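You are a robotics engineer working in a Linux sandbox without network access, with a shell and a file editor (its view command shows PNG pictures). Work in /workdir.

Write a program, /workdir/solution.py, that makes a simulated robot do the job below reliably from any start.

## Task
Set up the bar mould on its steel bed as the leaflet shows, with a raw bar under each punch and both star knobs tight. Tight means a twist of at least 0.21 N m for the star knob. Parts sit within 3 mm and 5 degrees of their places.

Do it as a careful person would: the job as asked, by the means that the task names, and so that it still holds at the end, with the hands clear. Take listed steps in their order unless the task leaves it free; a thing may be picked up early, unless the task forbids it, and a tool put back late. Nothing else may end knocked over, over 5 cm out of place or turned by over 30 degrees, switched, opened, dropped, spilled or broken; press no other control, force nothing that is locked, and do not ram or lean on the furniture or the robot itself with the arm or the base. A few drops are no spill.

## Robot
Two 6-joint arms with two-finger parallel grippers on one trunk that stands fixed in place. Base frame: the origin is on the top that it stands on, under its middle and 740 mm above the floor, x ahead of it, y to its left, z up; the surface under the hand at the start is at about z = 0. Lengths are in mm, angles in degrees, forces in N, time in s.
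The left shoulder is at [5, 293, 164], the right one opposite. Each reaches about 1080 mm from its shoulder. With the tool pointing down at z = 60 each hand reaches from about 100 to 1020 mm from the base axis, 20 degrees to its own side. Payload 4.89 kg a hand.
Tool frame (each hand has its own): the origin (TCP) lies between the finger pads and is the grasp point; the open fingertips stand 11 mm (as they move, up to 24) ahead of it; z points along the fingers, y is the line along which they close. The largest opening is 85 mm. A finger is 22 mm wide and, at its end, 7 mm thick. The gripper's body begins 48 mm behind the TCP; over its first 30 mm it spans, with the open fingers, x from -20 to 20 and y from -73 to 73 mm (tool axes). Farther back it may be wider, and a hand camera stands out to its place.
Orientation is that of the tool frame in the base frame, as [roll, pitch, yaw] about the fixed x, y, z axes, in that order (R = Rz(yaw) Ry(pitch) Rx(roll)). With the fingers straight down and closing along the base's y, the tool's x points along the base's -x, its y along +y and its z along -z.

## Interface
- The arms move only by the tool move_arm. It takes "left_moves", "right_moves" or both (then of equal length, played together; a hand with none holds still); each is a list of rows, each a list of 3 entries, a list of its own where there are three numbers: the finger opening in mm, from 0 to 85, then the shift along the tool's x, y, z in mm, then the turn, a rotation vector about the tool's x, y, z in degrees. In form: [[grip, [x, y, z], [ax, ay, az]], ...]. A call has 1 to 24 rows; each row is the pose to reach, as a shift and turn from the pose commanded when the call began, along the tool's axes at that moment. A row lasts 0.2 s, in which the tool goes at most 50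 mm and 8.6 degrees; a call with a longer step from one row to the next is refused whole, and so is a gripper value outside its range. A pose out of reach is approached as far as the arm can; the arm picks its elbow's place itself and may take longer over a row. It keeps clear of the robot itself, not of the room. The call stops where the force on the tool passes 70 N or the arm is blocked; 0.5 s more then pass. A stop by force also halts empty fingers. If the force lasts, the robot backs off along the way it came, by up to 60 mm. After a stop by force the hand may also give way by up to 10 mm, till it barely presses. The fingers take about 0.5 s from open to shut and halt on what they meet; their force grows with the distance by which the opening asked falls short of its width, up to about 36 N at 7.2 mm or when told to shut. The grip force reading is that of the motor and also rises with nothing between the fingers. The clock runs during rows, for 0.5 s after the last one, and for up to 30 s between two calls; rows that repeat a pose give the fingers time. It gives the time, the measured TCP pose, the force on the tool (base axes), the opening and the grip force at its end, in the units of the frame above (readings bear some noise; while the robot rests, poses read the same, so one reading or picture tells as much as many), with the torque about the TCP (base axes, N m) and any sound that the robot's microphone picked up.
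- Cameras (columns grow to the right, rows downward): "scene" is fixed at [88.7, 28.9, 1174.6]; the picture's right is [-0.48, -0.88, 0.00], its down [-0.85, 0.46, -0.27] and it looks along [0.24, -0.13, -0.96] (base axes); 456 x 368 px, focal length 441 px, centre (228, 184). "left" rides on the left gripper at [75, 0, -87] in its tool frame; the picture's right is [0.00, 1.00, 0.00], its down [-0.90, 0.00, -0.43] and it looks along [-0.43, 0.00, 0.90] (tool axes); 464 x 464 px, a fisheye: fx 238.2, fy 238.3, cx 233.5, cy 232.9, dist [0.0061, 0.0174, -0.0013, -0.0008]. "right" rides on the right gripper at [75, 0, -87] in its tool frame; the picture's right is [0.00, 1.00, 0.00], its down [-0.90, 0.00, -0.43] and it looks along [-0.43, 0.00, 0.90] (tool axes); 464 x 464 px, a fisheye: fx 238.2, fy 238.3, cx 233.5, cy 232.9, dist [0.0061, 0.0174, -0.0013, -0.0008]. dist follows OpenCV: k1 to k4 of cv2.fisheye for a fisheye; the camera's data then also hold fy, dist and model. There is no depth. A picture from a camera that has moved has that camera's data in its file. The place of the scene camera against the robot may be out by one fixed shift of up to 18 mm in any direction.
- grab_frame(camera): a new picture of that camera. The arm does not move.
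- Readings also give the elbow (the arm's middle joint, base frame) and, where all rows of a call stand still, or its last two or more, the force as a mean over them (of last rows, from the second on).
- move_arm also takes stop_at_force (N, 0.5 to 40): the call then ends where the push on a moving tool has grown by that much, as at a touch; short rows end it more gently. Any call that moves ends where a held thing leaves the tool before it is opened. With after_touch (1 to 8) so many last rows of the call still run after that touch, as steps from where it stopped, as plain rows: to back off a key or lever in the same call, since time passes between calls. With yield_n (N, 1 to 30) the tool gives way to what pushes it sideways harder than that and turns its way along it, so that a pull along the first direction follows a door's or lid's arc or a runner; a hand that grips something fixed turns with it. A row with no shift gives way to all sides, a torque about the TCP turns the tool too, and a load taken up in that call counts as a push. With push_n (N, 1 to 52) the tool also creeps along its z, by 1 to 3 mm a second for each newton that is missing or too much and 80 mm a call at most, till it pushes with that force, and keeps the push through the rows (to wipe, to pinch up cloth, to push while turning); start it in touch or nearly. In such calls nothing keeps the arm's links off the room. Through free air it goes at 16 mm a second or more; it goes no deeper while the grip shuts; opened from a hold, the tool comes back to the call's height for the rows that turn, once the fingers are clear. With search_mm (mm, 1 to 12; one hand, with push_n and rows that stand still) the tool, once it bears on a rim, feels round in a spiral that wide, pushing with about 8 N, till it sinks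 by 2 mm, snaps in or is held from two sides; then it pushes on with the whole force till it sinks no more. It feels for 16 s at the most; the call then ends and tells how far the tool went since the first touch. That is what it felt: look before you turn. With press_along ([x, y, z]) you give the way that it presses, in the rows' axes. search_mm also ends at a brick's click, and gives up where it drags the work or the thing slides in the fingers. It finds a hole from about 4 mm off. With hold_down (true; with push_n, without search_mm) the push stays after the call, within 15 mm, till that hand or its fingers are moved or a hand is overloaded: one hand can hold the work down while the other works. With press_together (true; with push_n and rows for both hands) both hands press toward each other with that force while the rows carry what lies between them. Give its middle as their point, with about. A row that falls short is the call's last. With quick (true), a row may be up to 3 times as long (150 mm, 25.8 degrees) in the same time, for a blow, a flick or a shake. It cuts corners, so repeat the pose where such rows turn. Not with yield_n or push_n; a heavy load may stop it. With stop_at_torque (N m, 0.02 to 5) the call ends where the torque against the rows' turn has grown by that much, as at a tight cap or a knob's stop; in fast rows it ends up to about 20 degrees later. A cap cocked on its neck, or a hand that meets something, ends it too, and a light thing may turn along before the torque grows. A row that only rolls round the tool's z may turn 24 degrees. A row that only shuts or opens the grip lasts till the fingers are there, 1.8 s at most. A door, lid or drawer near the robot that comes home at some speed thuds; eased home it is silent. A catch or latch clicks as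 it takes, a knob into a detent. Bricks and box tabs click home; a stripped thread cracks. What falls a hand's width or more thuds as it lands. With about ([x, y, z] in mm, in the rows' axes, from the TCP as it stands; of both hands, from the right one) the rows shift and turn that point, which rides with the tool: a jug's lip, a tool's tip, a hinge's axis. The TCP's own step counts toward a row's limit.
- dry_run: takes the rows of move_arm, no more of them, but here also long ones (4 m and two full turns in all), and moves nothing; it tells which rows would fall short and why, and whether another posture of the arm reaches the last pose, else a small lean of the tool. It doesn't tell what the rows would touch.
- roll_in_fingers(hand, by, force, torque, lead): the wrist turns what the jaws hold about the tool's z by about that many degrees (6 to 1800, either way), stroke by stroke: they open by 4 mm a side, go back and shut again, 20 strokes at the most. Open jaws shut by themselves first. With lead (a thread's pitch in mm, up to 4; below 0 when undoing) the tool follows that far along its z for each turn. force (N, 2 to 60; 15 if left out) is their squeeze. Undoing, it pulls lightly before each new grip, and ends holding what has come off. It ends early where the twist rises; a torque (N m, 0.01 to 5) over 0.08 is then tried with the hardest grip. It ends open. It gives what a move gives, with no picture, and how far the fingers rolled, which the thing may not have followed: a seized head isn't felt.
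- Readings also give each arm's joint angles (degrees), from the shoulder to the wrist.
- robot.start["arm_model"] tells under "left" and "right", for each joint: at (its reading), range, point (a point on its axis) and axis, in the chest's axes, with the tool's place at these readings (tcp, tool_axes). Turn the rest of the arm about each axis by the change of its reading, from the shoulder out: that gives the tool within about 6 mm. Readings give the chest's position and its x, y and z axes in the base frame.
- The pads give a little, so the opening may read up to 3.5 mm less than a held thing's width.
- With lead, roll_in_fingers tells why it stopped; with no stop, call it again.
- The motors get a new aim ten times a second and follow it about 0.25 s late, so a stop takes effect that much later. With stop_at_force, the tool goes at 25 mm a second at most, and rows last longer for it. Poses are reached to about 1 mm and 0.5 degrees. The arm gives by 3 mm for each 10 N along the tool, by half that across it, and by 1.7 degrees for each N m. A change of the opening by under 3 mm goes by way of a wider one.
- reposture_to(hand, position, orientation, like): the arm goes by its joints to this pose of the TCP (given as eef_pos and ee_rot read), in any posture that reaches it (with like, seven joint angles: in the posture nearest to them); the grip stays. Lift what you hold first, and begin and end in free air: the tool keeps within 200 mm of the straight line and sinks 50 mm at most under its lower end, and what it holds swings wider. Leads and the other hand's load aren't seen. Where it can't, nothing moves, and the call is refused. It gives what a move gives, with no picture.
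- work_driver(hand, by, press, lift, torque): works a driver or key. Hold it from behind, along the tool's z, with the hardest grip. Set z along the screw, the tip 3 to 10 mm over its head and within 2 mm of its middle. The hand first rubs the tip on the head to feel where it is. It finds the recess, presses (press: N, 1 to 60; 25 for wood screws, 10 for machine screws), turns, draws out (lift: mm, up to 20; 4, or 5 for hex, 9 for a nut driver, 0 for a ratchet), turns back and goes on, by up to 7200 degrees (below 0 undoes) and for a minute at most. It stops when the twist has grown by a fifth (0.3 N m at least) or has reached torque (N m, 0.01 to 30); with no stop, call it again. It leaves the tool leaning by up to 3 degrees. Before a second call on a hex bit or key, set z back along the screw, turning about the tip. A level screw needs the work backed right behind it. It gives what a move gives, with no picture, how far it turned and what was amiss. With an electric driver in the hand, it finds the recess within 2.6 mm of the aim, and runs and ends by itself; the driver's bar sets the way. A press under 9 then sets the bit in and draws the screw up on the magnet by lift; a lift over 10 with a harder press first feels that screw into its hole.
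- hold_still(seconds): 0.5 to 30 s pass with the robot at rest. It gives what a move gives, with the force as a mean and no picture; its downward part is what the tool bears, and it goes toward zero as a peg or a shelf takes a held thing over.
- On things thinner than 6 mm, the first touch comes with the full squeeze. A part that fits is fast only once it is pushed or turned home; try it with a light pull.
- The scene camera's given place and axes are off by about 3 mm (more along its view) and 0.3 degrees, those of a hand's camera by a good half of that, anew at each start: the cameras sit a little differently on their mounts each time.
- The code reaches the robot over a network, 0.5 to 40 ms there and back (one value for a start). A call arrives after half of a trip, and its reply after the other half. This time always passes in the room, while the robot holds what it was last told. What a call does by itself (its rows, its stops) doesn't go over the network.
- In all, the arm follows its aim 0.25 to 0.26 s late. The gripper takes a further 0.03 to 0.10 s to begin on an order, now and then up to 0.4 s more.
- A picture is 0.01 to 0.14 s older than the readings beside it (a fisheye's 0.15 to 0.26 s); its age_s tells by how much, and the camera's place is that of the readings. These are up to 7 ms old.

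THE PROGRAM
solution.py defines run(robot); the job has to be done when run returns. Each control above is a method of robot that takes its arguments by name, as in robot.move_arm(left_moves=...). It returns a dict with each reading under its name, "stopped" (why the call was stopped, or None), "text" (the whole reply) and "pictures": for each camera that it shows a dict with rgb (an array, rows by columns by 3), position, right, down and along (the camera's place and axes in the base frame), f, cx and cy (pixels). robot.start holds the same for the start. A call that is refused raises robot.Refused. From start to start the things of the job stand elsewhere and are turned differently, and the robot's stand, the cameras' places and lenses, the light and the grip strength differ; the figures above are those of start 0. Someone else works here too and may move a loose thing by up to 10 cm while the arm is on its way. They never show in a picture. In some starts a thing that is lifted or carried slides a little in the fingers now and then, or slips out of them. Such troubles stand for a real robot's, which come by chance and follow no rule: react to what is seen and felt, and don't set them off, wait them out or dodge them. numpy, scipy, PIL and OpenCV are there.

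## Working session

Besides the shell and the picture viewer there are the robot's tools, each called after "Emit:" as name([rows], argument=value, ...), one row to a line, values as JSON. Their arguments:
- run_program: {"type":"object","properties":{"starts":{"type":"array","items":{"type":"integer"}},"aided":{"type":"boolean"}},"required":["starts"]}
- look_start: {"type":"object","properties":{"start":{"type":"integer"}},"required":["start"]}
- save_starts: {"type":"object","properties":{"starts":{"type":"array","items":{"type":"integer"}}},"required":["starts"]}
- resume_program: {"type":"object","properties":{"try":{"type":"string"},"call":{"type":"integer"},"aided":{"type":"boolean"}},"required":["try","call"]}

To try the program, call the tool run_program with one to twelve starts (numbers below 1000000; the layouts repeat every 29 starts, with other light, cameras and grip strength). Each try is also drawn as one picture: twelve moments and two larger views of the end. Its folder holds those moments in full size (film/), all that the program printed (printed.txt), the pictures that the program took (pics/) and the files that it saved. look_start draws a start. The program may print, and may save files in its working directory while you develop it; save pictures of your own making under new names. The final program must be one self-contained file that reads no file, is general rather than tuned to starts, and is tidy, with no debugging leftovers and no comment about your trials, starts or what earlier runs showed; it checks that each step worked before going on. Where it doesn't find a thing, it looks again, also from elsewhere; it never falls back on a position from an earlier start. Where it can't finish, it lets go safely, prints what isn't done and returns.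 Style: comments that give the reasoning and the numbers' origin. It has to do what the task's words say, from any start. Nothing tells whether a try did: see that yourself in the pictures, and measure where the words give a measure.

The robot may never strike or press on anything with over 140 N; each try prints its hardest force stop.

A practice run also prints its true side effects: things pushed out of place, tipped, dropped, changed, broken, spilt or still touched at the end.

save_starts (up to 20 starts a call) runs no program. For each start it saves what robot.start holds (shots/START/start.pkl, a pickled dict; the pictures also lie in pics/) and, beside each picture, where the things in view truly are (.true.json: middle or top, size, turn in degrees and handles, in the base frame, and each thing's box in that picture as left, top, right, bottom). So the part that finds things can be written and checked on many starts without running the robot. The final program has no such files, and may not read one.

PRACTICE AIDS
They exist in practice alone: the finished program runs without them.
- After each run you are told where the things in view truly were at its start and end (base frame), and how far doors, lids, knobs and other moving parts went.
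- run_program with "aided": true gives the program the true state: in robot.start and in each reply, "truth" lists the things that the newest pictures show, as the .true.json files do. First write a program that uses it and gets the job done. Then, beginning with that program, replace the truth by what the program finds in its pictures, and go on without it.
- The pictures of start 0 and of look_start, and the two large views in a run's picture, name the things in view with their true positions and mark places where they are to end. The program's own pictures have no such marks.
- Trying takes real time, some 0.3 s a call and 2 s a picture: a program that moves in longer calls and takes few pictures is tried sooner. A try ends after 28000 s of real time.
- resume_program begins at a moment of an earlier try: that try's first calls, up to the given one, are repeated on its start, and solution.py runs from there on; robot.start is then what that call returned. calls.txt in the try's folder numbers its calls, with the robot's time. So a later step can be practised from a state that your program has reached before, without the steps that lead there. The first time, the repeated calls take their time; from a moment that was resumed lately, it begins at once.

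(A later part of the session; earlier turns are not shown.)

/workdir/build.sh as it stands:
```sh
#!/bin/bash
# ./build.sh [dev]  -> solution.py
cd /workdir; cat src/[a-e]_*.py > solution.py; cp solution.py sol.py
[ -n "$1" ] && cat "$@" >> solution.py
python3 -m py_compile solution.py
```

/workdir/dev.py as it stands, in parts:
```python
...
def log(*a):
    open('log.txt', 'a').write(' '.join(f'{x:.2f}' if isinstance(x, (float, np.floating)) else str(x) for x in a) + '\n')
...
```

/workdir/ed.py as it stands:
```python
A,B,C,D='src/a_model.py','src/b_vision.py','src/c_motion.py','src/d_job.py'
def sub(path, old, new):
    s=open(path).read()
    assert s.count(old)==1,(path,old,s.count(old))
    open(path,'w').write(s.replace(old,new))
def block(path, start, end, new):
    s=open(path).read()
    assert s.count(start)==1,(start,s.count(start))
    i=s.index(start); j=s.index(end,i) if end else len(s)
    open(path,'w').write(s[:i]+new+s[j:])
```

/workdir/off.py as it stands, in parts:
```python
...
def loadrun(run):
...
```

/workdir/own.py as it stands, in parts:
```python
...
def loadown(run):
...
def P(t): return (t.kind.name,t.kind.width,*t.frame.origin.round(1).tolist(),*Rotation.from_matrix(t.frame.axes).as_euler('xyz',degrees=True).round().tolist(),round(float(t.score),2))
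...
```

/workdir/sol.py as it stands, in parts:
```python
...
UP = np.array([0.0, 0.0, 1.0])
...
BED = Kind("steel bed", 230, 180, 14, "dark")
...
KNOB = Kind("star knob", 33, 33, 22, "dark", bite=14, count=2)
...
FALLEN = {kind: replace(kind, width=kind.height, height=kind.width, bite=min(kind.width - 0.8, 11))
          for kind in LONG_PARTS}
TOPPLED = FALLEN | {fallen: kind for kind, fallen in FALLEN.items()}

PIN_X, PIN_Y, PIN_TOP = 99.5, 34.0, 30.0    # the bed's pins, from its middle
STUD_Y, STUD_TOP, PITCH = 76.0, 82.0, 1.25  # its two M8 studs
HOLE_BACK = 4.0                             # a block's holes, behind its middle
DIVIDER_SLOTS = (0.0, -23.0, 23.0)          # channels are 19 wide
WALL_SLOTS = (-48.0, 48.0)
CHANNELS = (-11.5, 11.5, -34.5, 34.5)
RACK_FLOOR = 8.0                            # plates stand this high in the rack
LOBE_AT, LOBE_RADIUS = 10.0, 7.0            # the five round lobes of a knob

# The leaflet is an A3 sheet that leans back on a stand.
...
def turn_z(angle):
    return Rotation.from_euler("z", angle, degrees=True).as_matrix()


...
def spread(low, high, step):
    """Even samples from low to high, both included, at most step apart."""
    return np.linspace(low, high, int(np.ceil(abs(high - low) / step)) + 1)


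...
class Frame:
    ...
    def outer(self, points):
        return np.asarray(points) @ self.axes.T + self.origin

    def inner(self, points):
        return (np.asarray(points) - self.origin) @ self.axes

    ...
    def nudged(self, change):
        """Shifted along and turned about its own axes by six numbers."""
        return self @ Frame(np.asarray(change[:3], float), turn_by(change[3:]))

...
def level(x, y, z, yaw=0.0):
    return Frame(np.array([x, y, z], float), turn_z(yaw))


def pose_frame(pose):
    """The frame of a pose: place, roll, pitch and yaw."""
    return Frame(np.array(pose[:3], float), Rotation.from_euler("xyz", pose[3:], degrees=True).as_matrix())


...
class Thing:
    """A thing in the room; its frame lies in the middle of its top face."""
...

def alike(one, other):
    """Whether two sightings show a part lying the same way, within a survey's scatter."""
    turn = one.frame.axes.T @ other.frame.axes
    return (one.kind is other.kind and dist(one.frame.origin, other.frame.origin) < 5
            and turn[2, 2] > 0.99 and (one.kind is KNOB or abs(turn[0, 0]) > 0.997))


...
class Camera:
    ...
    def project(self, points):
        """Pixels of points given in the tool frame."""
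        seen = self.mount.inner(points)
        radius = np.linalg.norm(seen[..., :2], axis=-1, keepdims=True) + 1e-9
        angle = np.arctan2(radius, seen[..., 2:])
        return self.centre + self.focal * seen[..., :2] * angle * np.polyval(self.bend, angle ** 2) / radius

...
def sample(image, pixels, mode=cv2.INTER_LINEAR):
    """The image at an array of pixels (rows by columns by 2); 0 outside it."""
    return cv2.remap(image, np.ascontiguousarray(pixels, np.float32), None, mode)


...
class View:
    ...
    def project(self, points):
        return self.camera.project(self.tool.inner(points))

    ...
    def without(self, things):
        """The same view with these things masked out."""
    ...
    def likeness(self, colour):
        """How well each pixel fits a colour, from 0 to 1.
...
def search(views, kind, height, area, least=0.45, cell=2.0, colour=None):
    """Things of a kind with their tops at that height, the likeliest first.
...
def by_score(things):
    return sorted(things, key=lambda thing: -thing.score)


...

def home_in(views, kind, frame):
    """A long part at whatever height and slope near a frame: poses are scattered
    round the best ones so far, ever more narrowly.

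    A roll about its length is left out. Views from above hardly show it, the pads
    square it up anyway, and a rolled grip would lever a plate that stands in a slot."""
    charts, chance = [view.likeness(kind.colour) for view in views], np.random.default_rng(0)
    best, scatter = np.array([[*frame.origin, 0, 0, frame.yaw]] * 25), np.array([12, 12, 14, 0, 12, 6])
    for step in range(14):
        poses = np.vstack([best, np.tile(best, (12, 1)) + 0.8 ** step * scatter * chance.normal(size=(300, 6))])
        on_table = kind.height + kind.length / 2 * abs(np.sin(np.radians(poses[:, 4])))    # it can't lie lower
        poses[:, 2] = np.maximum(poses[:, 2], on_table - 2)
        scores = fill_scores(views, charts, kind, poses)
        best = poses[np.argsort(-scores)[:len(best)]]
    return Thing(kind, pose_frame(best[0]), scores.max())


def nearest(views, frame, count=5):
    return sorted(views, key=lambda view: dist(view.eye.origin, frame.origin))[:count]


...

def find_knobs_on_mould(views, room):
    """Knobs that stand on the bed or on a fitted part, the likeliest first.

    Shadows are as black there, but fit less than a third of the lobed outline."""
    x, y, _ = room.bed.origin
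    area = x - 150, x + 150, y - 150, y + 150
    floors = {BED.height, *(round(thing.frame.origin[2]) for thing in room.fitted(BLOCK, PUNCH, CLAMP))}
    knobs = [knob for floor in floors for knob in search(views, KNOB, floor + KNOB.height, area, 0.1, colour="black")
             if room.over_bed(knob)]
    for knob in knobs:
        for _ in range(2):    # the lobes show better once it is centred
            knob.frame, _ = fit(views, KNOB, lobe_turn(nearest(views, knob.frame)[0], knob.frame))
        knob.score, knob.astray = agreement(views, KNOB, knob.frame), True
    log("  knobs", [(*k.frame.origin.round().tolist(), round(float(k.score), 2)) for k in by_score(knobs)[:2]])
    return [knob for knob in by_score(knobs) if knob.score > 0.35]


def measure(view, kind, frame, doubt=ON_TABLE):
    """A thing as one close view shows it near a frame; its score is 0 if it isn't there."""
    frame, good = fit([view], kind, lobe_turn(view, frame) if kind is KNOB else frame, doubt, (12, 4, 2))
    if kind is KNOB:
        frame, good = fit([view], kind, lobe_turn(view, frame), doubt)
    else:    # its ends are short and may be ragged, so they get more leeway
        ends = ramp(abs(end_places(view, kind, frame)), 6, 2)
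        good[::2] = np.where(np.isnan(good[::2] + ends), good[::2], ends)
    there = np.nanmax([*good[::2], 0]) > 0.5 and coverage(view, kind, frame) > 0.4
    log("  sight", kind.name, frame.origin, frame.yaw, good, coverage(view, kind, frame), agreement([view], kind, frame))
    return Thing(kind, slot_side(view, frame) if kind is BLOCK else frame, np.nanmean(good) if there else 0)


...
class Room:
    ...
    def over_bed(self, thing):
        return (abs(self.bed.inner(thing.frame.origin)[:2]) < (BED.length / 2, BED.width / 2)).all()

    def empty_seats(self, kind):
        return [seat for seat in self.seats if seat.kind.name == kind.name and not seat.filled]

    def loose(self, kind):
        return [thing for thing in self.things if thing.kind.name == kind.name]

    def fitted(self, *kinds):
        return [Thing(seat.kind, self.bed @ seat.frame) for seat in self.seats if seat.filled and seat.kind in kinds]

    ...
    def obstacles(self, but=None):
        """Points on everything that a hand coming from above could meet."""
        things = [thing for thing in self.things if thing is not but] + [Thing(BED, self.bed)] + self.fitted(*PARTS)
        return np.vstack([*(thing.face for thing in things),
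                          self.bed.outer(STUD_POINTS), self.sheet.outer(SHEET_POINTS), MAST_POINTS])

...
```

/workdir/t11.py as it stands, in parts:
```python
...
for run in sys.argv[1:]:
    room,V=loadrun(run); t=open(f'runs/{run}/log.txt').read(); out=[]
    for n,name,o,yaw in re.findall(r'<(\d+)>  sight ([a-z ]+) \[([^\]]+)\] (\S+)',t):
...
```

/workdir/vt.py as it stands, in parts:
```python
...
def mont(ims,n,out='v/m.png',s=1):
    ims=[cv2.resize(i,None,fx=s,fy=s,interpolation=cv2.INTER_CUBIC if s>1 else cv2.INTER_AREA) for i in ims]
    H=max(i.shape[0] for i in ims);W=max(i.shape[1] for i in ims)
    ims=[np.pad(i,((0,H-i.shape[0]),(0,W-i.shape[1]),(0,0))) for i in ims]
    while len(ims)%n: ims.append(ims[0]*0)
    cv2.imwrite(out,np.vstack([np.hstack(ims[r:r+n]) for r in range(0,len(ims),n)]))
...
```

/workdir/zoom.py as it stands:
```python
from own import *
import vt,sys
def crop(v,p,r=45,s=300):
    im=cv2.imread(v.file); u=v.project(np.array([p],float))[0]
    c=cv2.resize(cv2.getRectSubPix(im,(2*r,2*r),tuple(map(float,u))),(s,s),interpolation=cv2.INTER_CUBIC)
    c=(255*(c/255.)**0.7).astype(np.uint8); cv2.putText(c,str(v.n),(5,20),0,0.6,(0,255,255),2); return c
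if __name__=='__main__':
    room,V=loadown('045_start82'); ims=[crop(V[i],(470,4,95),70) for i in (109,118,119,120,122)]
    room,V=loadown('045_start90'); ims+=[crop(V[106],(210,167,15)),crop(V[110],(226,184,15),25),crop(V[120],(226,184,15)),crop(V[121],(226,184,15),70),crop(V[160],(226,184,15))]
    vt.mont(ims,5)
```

Emit:
resume_program(try="045_start82", call=633)

```text
start 82: the program ran to its end; ended at 855 s after 30 calls; force stops 0; side effects: mould knob1 is still touched; picture: runs/047_start82/film.png
truly, at the start (base frame, mm): steel mould bed middle [396.0, 3.0, 41.0], turned -89.0 degrees; slotted end block middle [230.0, 201.0, 15.0], turned -158.0 degrees; slotted end block middle [114.0, 281.0, 15.0], turned 112.0 degrees; brass divider middle [349.0, 260.0, 23.0], turned -90.0 degrees; brass divider middle [387.0, 260.0, 23.0], turned -90.0 degrees; brass divider middle [425.0, 260.0, 23.0], turned -90.0 degrees; thick side wall middle [595.0, 327.0, 15.0], turned 110.0 degrees; thick side wall middle [533.0, 33.0, 15.0], turned -87.0 degrees; raw paste bar middle [132.0, -23.0, 6.0], turned 124.0 degrees; wooden punch middle [398.0, -293.0, 16.0], turned -93.0 degrees; raw paste bar middle [228.0, -188.0, 6.0], turned -61.0 degrees; wooden punch middle [447.0, -228.0, 16.0], turned -91.0 degrees; raw paste bar middle [309.0, -286.0, 6.0], turned -93.0 degrees; wooden punch middle [488.0, -266.0, 16.0], turned -91.0 degrees; raw paste bar middle [346.0, -255.0, 6.0], turned -90.0 degrees; wooden punch middle [527.0, -243.0, 16.0], turned -88.0 degrees
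truly, at the end (base frame, mm): steel mould bed middle [396.0, 3.0, 41.0], turned -89.0 degrees; slotted end block middle [395.0, 99.0, 29.0], turned 91.0 degrees; slotted end block middle [397.0, -92.0, 29.0], turned -89.0 degrees; brass divider middle [374.0, 3.0, 29.0], turned -89.0 degrees; brass divider middle [419.0, 4.0, 29.0], turned -89.0 degrees; brass divider middle [396.0, 4.0, 29.0], turned -89.0 degrees; thick side wall middle [443.0, 5.0, 29.0], turned 91.0 degrees; thick side wall middle [349.0, 2.0, 29.0], turned -89.0 degrees; wooden punch middle [408.0, 4.0, 42.0], turned -89.0 degrees; wooden punch middle [385.0, 3.0, 42.0], turned -89.0 degrees; wooden punch middle [430.0, 4.0, 42.0], turned -89.0 degrees; wooden punch middle [363.0, 2.0, 42.0], turned -89.0 degrees; red clamp bar middle [396.0, 3.0, 65.0], turned -89.0 degrees; star knob middle [471.0, 4.0, 90.0], turned -80.0 degrees; star knob middle [321.0, 2.0, 83.0], turned -134.0 degrees; leaflet middle [664.0, -5.0, 133.0], turned -90.0 degrees
[471.3   4.8 140.2 180.2  -0.1   6.8] 32.9 [-0.2  0.1 -0.9] [471.44   4.03  94.  ] 10.0 23.438019100602745
lined [ 0.1  -0.4  17.66  0.    0.1   0.  ] 32.9 [-2.4 -0.4  4.6]
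felt [-0.3  -0.5  17.46  0.   -0.1   0.  ] 32.9 [-0.3 -0.2  0.5] stopped in row 2 (right hand): the force on the tool changed by as muc
lined [-0.3  -0.4  17.46 -0.1   0.    0.  ] 32.9 [-3.9 -3.1  5.7]
felt [-0.3  -0.4  17.36 -0.1   0.1   0.  ] 32.9 [-3.1 -2.8  2.9] stopped in row 2 (right hand): the force on the tool changed by as muc
lined [-0.3   0.2  17.46 -1.    0.5  -0.1 ] 32.9 [-10.4 -14.6  11.5]
felt [-0.3   0.   17.56 -1.    0.4  -0.1 ] 32.9 [-0.9  0.   1.8] stopped in row 3 (right hand): the force on the tool changed by as muc
lined [-0.5  -0.7  17.36  0.1   0.1  -0.1 ] 32.9 [-4.1 -1.8  5.5]
felt [-0.2  -0.7  17.56  0.1   0.1  -0.1 ] 32.9 [-3.5 -0.3  2.8] stopped in row 3 (right hand): the force on the tool changed by as muc
lined [-0.4  -0.4  17.46 -0.3   0.1  -0.1 ] 32.9 [-4.6 -3.7  9.8]
felt [-1.7  -0.7  16.16 -0.3   0.3  -0.1 ] 32.9 [-2.8 -2.5  2.9] stopped in row 3 (right hand): the force on the tool changed by as muc
lined [ 0.5  -0.5  15.66 -0.5   1.   -0.2 ] 32.9 [-25.7 -13.4  10.6]
felt [ 1.7  -0.5  14.96 -0.4   0.8  -0.2 ] 32.9 [-0.6 -0.8  1.6] stopped in row 3 (right hand): the force on the tool changed by as muc
```

```bash
cd /workdir && cat > t26.py <<'EOF'
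from zoom import *
import re
ims=[]
for r in (1,2,6,9):
    run=f'042_start{r}'; room,V=loadrun(run); L=open(f'runs/{run}/log.txt').read(); L=L[L.index('DROP'):]
    seen=[]
    for m in re.finditer(r'<(\d+)>  sight star knob \[ *([-\d.]+) +([-\d.]+) +([-\d.]+)',L):
        n=int(m[1]); p=np.array([float(m[i]) for i in (2,3,4)])
        if all(dist(p,q)>15 for q in seen):
            seen.append(p); V[n].n=f'{r}:{n}'; ims.append(crop(V[n],p-[0,0,8],45,200)); print(r,n,p)
    del V
vt.mont(ims,6)
EOF
OMP_NUM_THREADS=1 timeout 300 python3 t26.py; grep -h "DROP" runs/042_*/log.txt | cut -c1-90
```

```text
2 124 [  48.65 -271.1    22.  ]
2 153 [246.23  21.91  22.  ]
2 166 [490.36  76.95  22.  ]
2 216 [ 504.2  -130.25   22.  ]
2 263 [496.63 -65.89  22.  ]
6 113 [174.07  -2.74  22.  ]
6 191 [ 96.23 177.45  22.  ]
6 221 [450.88 200.46  22.  ]
9 125 [ 221.51 -152.63   22.  ]
9 146 [ 317.75 -202.13   22.  ]
9 151 [552.1   15.54  22.  ]
9 167 [303.8  242.33  22.  ]
9 211 [499.88  99.98  22.  ]
  DROP [-78.19 -63.66   0.  ] [ 514.82 -124.68  158.96]
  DROP [ 51.77 -62.82   0.  ] [454.07  79.47 158.94]
  DROP [-9.62 29.15  0.  ] [361.85  18.31 159.38]
  DROP [-76.22  75.23   0.  ] [366.04 -39.95 159.03]
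  DROP [40.91  7.55  0.  ] [440.68  72.92 159.03]
  DROP [ 70.82 -74.33   0.  ] [487.2    8.09 158.97]
  DROP [-26.47  76.04   0.  ] [ 359.74 -117.73  159.11]
  DROP [75.34 -6.96  0.  ] [420.1   -1.48 159.2 ]
```

View /workdir/v/m.png

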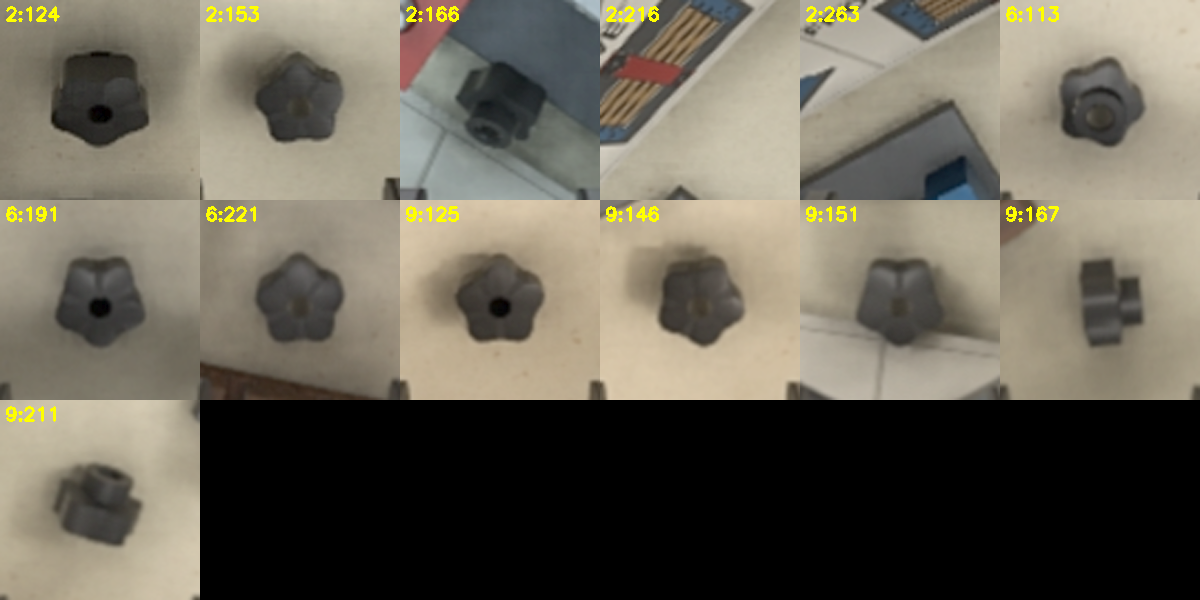

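```bash
cd /workdir && cat > /tmp/e3.py <<'EOF'
from ed import *
# ---- model
sub(A,'''TOPPLED = FALLEN | {fallen: kind for kind, fallen in FALLEN.items()}
''','''TOPPLED = FALLEN | {fallen: kind for kind, fallen in FALLEN.items()}
# A dropped knob may rest on two lobes or on its head. Its x then points to the
# side that a quarter turn has to bring up, on its way back to upright.
KNOB_ON_SIDE = replace(KNOB, length=22, height=30, bite=27)
KNOB_ON_HEAD = replace(KNOB, length=30, bite=19.5)
TIPPED = {KNOB_ON_HEAD: KNOB_ON_SIDE, KNOB_ON_SIDE: KNOB}
KNOBS = (KNOB, *TIPPED)
''')
sub(A,'''LOBE_AT, LOBE_RADIUS = 10.0, 7.0            # the five round lobes of a knob
''','''LOBE_AT, LOBE_RADIUS = 10.0, 7.0            # the five round lobes of a knob's head
HEAD_HEIGHT, NECK_RADIUS = 14.0, 9.0        # that head, and the round neck under it
''')
sub(A,'''def alike(one, other):''','''def tipped(knob):
    """A tumbled knob, described the way it will rest after its next quarter turn."""
    return Thing(TIPPED[knob.kind], knob.frame.nudged([knob.kind.length / 2, 0, -knob.kind.height / 2, 0, 90, 0]))


@cache
def knob_rims(kind):
    """Points on the rims of a knob's lobes and neck; they span its silhouette."""
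    if kind in TIPPED:
        return tipped(Thing(kind, level(0, 0, 0))).frame.outer(knob_rims(TIPPED[kind]))
    ring = np.array([turn_z(angle)[:, 0] for angle in range(0, 360, 18)])
    lobes = np.array([turn_z(angle // 72 * 72 + 36)[:, 0] for angle in range(0, 360, 18)])
    head = LOBE_AT * lobes + LOBE_RADIUS * ring @ turn_z(9).T
    return np.vstack([head - UP, head - HEAD_HEIGHT * UP, NECK_RADIUS * ring - KNOB.height * UP])


def alike(one, other):''')
# ---- vision
block(B,'def home_in(views, kind, frame):','def nearest(views','''def rim_scores(views, charts, kind, poses):
    """For many poses of a knob at once: how much blacker the views' charts are
    just inside its silhouette than just outside."""
    outward = np.array([turn_z(angle)[:2, 0] for angle in range(0, 360, 15)])
    axes = Rotation.from_euler("xyz", poses[:, 3:], degrees=True).as_matrix()
    votes = weights = 0
    for view, chart in zip(views, charts):
        pixels = view.project(knob_rims(kind) @ axes.transpose(0, 2, 1) + poses[:, None, :3])
        rim = np.take_along_axis(pixels, (pixels @ outward.T).argmax(axis=1)[..., None], axis=1)
        for reach in (1, 2.5):
            inside, outside = rim - reach * outward, rim + reach * outward
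            weight = sample(view.clear, inside) * sample(view.clear, outside)
            fall = np.tanh(5 * (sample(chart, inside) - sample(chart, outside)))    # faint edges count, too
            votes, weights = votes + (weight * fall).sum(axis=1), weights + weight.sum(axis=1)
    return votes / (weights + len(outward))


def home_in(views, kind, frame):
    """A part at whatever height near a frame: poses are scattered round the best
    ones so far, ever more narrowly.

    A long part may slope, but a roll about its length is left out. Views from above hardly
    show it, the pads square it up anyway, and a rolled grip would lever a plate in a slot."""
    colour, scoring, scatter = kind.colour, fill_scores, np.array([12, 12, 14, 0, 12, 6])
    if kind in KNOBS:
        colour, scoring, scatter = "black", rim_scores, np.array([4, 4, 6, 0, 0, 90])
    charts, chance = [view.likeness(colour) for view in views], np.random.default_rng(0)
    best = np.array([[*frame.origin, 0, 0, frame.yaw]] * 25)
    for step in range(14):
        poses = np.vstack([best, np.tile(best, (12, 1)) + 0.8 ** step * scatter * chance.normal(size=(300, 6))])
        on_table = kind.height + kind.length / 2 * abs(np.sin(np.radians(poses[:, 4])))    # it can't lie lower
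        poses[:, 2] = np.maximum(poses[:, 2], on_table - 2)
        scores = scoring(views, charts, kind, poses)
        best = poses[np.argsort(-scores)[:len(best)]]
    return Thing(kind, pose_frame(best[0]), scores.max())


''')
EOF
PYTHONPATH=. python3 /tmp/e3.py && ./build.sh && cat > t27.py <<'EOF'
from zoom import *
sol.log=lambda *a:None
N={KNOB:'up',KNOB_ON_SIDE:'side',KNOB_ON_HEAD:'head'}
def test(tag,views,p):
    t=time.process_time(); f=level(*p); views=nearest([v for v in views if v],f,6)
    r=by_score([home_in(views,k,f) for k in KNOBS])
    print(tag,' | '.join(f"{N[x.kind]} {x.frame.origin.round(1)} {x.frame.yaw:.0f} {x.score:.2f}" for x in r),f'{time.process_time()-t:.1f}s')
if __name__=='__main__':
    room,V=loadown('045_start90'); test('head',V[122:161],(229,182,22)); test('up',V[5:13]+[V[106]],(210,167,22))
    room,V=loadown('045_start82'); test('stud 99',V[118:122],(472,4,94)); test('stud 94',V[118:122],(320,2,94))
    for r,cases in ((2,[('up',153,(246,22,22)),('side',166,(490,77,22)),('none',216,(504,-130,22)),('none',263,(497,-66,22))]),(6,[('head',113,(174,-3,22)),('up',191,(96,177,22)),('up',221,(451,200,22))]),(9,[('up',146,(318,-202,22)),('up',151,(552,15,22)),('side',167,(304,242,22)),('side',211,(500,100,22))])):
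        room,V=loadrun(f'042_start{r}')
        for tag,n,p in cases: test(f'{r}:{n} {tag}',V[n-12:n+1],p)
        del V
EOF
OMP_NUM_THREADS=1 timeout 500 python3 t27.py | tr -s ' '
```

```text
head head [225.7 184.6 20. ] 147 0.89 | up [228.2 182.8 20. ] 39 0.86 | side [231.5 184.4 28. ] -134 0.78 1.9s
up head [209.6 166.8 29.1] -51 0.85 | up [209.6 166.9 22. ] 129 0.85 | side [208.5 169.7 28.1] -64 0.76 1.6s
stud 99 head [470.1 4.6 102.6] 175 0.80 | up [470.2 4.4 95.4] -5 0.80 | side [469. 6.4 103.2] -102 0.61 1.3s
stud 94 head [320.3 2.9 102. ] 136 0.78 | up [320.3 2.9 94.9] 100 0.78 | side [320.4 6.3 102. ] -79 0.67 1.0s
2:153 up side [248.5 21.3 30.9] 96 0.12 | up [245.1 21.9 20.5] 110 0.12 | head [245.2 21.9 27.6] 2 0.12 2.0s
2:166 side side [495.2 75.5 28. ] 143 0.81 | head [493.5 79. 22.4] 0 0.77 | up [491.9 78.4 20. ] 36 0.74 1.2s
2:216 none side [ 529.1 -134.2 29.9] 30 0.39 | up [ 528.1 -125.5 34. ] -40 0.39 | head [ 528. -125.8 41.4] 141 0.37 1.3s
2:263 none head [466.8 -70.7 22.9] -104 0.35 | side [475.9 -69.8 28. ] 178 0.16 | up [473.2 -69.5 20. ] -66 0.13 1.2s
6:113 head head [170.7 -2.3 22.8] -21 0.82 | up [172.6 -2.7 20. ] 88 0.72 | side [172.9 0.5 28. ] -89 0.69 1.5s
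6:191 up up [ 96.9 177.8 22.7] 10 0.80 | head [ 96.4 178. 29.1] -173 0.79 | side [ 99.3 178.7 28.2] -177 0.71 1.5s
6:221 up up [450.8 201.1 20. ] -106 0.14 | head [450.7 201.1 27.6] 74 0.14 | side [453.6 201.8 28. ] -138 0.12 1.5s
9:146 up up [ 318.4 -202. 23. ] -3 0.81 | head [ 318.3 -202.1 29.7] 176 0.81 | side [ 316. -203.1 28.1] 23 0.70 1.4s
9:151 up up [551.9 15.7 22.3] -24 0.80 | head [552.1 15.6 29.4] 81 0.80 | side [550.5 18.4 28. ] -59 0.76 1.9s
9:167 side side [300.6 240.4 28. ] 46 0.68 | head [301.7 242.4 24.3] 116 0.58 | up [302.5 242.6 20. ] -138 0.57 2.1s
9:211 side side [500.8 99.1 29.8] 110 0.70 | head [499.6 104.7 27.7] 16 0.56 | up [499.7 104.5 20.6] 51 0.56 2.2s
```

```bash
cd /workdir && cat > /tmp/e4.py <<'EOF'
from ed import *
sub(B,'''        for reach in (1, 2.5):
            inside, outside = rim - reach * outward, rim + reach * outward
            weight = sample(view.clear, inside) * sample(view.clear, outside)
            fall = np.tanh(5 * (sample(chart, inside) - sample(chart, outside)))    # faint edges count, too
            votes, weights = votes + (weight * fall).sum(axis=1), weights + weight.sum(axis=1)
    return votes / (weights + len(outward))
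''','''        near, wide = (sample(chart, rim - reach * outward) - sample(chart, rim + reach * outward) for reach in (1, 3))
        weight = sample(view.clear, rim - 3 * outward) * sample(view.clear, rim + 3 * outward)
        votes = votes + (weight * near / (np.maximum(abs(near), abs(wide)) + 0.05)).sum(axis=1)
        weights = weights + weight.sum(axis=1)
    return votes / (weights + len(outward) / 2)
''')
sub(B,'''how much blacker the views' charts are
    just inside its silhouette than just outside."""''','''how much of the charts' fall round it
    lies within a pixel of its silhouette."""''')
sub(B,'''def home_in(views, kind, frame):
    """A part at whatever height near a frame: poses are scattered round the best
    ones so far, ever more narrowly.

    A long part may slope, but a roll about its length is left out. Views from above hardly
    show it, the pads square it up anyway, and a rolled grip would lever a plate in a slot."""
    colour, scoring, scatter = kind.colour, fill_scores, np.array([12, 12, 14, 0, 12, 6])
    if kind in KNOBS:
        colour, scoring, scatter = "black", rim_scores, np.array([4, 4, 6, 0, 0, 90])
''','''def home_in(views, kind, frame, doubt=(12, 12, 14, 0, 12, 6)):
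    """A part at whatever height and slope near a frame: poses are scattered round
    the best ones so far, ever more narrowly.

    A roll about its length is left out. Views from above hardly show it, the pads
    square it up anyway, and a rolled grip would lever a plate that stands in a slot."""
    colour, scoring = ("black", rim_scores) if kind in KNOBS else (kind.colour, fill_scores)
''')
sub(B,'0.8 ** step * scatter * chance.normal(size=(300, 6))','0.8 ** step * chance.normal(size=(300, 6)) * doubt')
block(B,'def find_knobs_on_mould(views, room):','def measure(','''def locate_knob(views, frame, room):
    """How a dropped knob rests, from views on all its sides. Upright or on its head
    it has the same outline, but at another height over what it stands on."""
    knob = home_in(views, KNOB, frame, (5, 5, 8, 0, 0, 90))
    if room.stud_under(knob):
        return knob
    x, y, _ = knob.frame.origin
    ground = room.obstacles()
    floor = ground[np.hypot(*(ground[:, :2] - [x, y]).T) < 5, 2].max(initial=0)
    ways = [home_in(views, kind, level(x, y, floor + kind.height), (3, 3, 0, 0, 0, 90)) for kind in KNOBS]
    log("  knob", knob.frame.origin, floor, [(k.kind.length, *k.frame.origin.round(1).tolist(), round(k.frame.yaw), round(float(k.score), 2)) for k in by_score(ways)])
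    return replace(by_score(ways)[0], astray=floor > 0)


def knob_hints_on_mould(views, room):
    """Where something black of a knob's size shows on the bed or on a fitted part."""
    x, y, _ = room.bed.origin
    area, hints = (x - 150, x + 150, y - 150, y + 150), []
    for hint in by_score(hint for floor in spread(BED.height, STUD_TOP, 12)
                         for hint in search(views, KNOB, floor + KNOB.height, area, 0.1, colour="black")):
        if room.over_bed(hint) and all(dist(hint.frame.origin[:2], old.frame.origin[:2]) > 15 for old in hints):
            hints.append(hint)
    return hints[:4]


''')
sub(C,'''    def loose(self, kind):''','''    def stud_under(self, knob):
        """The empty seat on whose stud a knob sits, if any."""
        place = self.bed.inner(knob.frame.origin)
        return next((seat for seat in self.empty_seats(KNOB) if dist(place[:2], seat.frame.origin[:2]) < 3), None)

    def loose(self, kind):''')
EOF
PYTHONPATH=. python3 /tmp/e4.py && ./build.sh && cat > t27.py <<'EOF'
from zoom import *
def test(tag,views,p):
    f=level(*p); views=nearest([v for v in views if v],f,6); print(tag,end=' '); k=locate_knob(views,f,room)
    if room.stud_under(k): print('STUD',P(k))
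def fill(n):
    for s in room.seats[:n]: s.filled=True
def mould(tag,views):
    views=[v.without(room.fitted(KNOB)) for v in views]; sol.log=lambda *a:None
    print(tag,[(k.kind.length,*P(k)[2:5],P(k)[-1]) for k in by_score(locate_knob(views,h.frame,room) for h in knob_hints_on_mould(views,room))[:2]]); sol.log=print
room,V=loadown('045_start90'); test('head',V[122:161],(229,182,22)); test('up',V[5:13]+[V[106]],(210,167,22)); fill(17); mould('none',V[116:120])
room,V=loadown('045_start82'); fill(16); test('stud 99',V[118:122],(472,4,94)); test('stud 94',V[118:122],(320,2,94)); fill(17); mould('stud',V[118:122])
import re
for r,cases in ((1,[]),(2,[('side',166,(490,77,22)),('none',216,(504,-130,22)),('none',263,(497,-66,22))]),(6,[('head',113,(174,-3,22)),('up',191,(96,177,22))]),(9,[('up',146,(318,-202,22)),('up',151,(552,15,22)),('side',167,(304,242,22)),('side',211,(500,100,22))])):
    room,V=loadrun(f'042_start{r}'); fill(16)
    for tag,n,p in cases: test(f'{r}:{n} {tag}',V[n-12:n+1],p)
    L=open(f'runs/042_start{r}/log.txt').read()
    for m in list(re.finditer(r'<(\d+)>  knobs (.{0,34})',L))[:3]:
        fill(16+('pull' in L[:m.start()])); n=int(m[1]); mould(f'{r}:{n} old {m[2]}',V[n-3:n+1])
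    del V
EOF
OMP_NUM_THREADS=1 timeout 550 python3 t27.py | tr -s ' '
```

```text
head knob [228.46 182.56 20. ] 0.0 [(30, 226.5, 184.0, 22.0, 74, 0.67), (22, 229.2, 183.2, 30.0, -124, 0.48), (33, 229.3, 181.8, 22.0, 38, 0.46)]
up knob [209.45 166.63 21.76] 0.0 [(33, 209.5, 166.6, 22.0, -159, 0.65), (22, 209.8, 163.3, 30.0, 96, 0.51), (30, 207.0, 167.8, 22.0, 90, 0.47)]
none [(22, 446.6, -131.4, 44.0, 0.27), (22, 336.0, 18.1, 74.0, 0.24)]
stud 99 STUD ('star knob', 33, 470.5, 4.6, 94.2, 0.0, 0.0, 67.0, 0.59)
stud 94 STUD ('star knob', 33, 320.2, 2.8, 94.4, 0.0, 0.0, -45.0, 0.55)
stud [(33, 470.5, 4.4, 94.4, 0.59), (22, 466.1, -66.4, 44.0, 0.25)]
1:121 old [(529.0, -80.0, 36.0, 0.39), (365. [(30, 532.2, -81.0, 36.0, 0.57), (30, 512.5, 53.0, 36.0, 0.28)]
1:142 old [(529.0, -80.0, 36.0, 0.38), (514. [(30, 532.6, -81.2, 36.0, 0.6), (30, 513.0, 53.0, 36.0, 0.29)]
1:163 old [(551.0, -154.0, 80.0, 0.35), (529 [(30, 532.3, -81.3, 36.0, 0.54), (22, 508.6, 45.6, 44.0, 0.29)]
2:166 side knob [491.32 77.6 20. ] 0.0 [(22, 494.2, 75.2, 30.0, 143, 0.51), (30, 493.5, 78.9, 22.0, -1, 0.43), (33, 490.4, 77.3, 22.0, 36, 0.42)]
2:216 none knob [ 530.67 -124.58 29.58] 42.69551673457105 [(22, 534.4, -125.9, 72.7, -157, 0.37), (33, 533.3, -126.4, 64.7, -68, 0.27), (30, 532.0, -123.9, 64.7, -24, 0.24)]
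2:263 none knob [478.96 -74.47 41.57] 13.999538817703936 [(30, 467.0, -66.3, 36.0, 6, 0.16), (22, 468.9, -79.0, 44.0, 52, 0.14), (33, 470.5, -76.0, 36.0, -27, 0.11)]
2:123 old [(308.0, 29.0, 66.0, 0.23), (484.0 [(22, 493.8, 75.3, 30.0, 0.48), (22, 457.9, -41.4, 44.0, 0.24)]
2:150 old [(360.0, 28.0, 94.0, 0.65), (499.0 [(22, 490.2, 81.1, 30.0, 0.47), (22, 455.4, -40.8, 44.0, 0.25)]
2:190 old [(504.0, -96.0, 80.0, 0.27), (490. [(22, 495.3, 69.8, 30.0, 0.44), (22, 460.7, -42.9, 44.0, 0.27)]
6:113 head knob [172.91 -2.94 20. ] 0.0 [(30, 170.2, -2.7, 22.0, -92, 0.5), (22, 172.9, -0.0, 30.0, -89, 0.38), (33, 174.5, -2.5, 22.0, -57, 0.33)]
6:191 up knob [ 96.85 177.8 23.13] 0.0 [(33, 96.4, 177.8, 22.0, 10, 0.47), (22, 100.7, 178.6, 30.0, -168, 0.41), (30, 93.6, 177.7, 22.0, -99, 0.36)]
6:112 old [(369.0, 37.0, 80.0, 0.22), (362.0 [(22, 508.9, -41.0, 44.0, 0.24), (22, 515.0, 124.2, 74.0, 0.22)]
6:138 old [(542.0, -73.0, 94.0, 0.28), (391. [(22, 506.0, -40.3, 44.0, 0.24), (22, 506.1, -40.5, 44.0, 0.24)]
6:164 old [(369.0, 37.0, 80.0, 0.23), (362.0 [(22, 502.2, -39.8, 44.0, 0.25), (22, 508.7, -41.0, 44.0, 0.23)]
9:146 up knob [ 318.35 -202.12 22.07] 0.0 [(33, 318.3, -202.1, 22.0, -3, 0.54), (22, 320.6, -199.6, 30.0, 177, 0.43), (30, 317.8, -205.2, 22.0, 31, 0.34)]
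9:151 up knob [552.44 15.85 21.48] 0.0 [(33, 552.2, 15.7, 22.0, 48, 0.53), (22, 550.1, 18.3, 30.0, -64, 0.47), (30, 554.7, 17.7, 22.0, 82, 0.43)]
9:167 side knob [301.7 244.63 20.81] 0.0 [(22, 301.3, 244.3, 30.0, 2, 0.36), (30, 301.2, 243.8, 22.0, -29, 0.35), (33, 302.0, 244.5, 22.0, 0, 0.33)]
9:211 side knob [497.84 104.62 24.76] 0.0 [(22, 496.5, 104.0, 30.0, 6, 0.4), (33, 499.4, 105.5, 22.0, -27, 0.33), (30, 503.9, 104.2, 22.0, 67, 0.25)]
9:166 old [(564.0, -45.0, 94.0, 0.27), (540. [(22, 508.8, -130.1, 44.0, 0.28), (22, 471.0, 25.2, 74.0, 0.22)]
9:189 old [(570.0, -34.0, 80.0, 0.27), (539. [(22, 470.4, 26.4, 74.0, 0.23), (22, 508.9, -130.3, 44.0, 0.22)]
9:235 old [(565.0, -45.0, 94.0, 0.24), (540. [(22, 478.7, 31.1, 44.0, 0.24), (22, 511.4, -132.2, 44.0, 0.23)]
```

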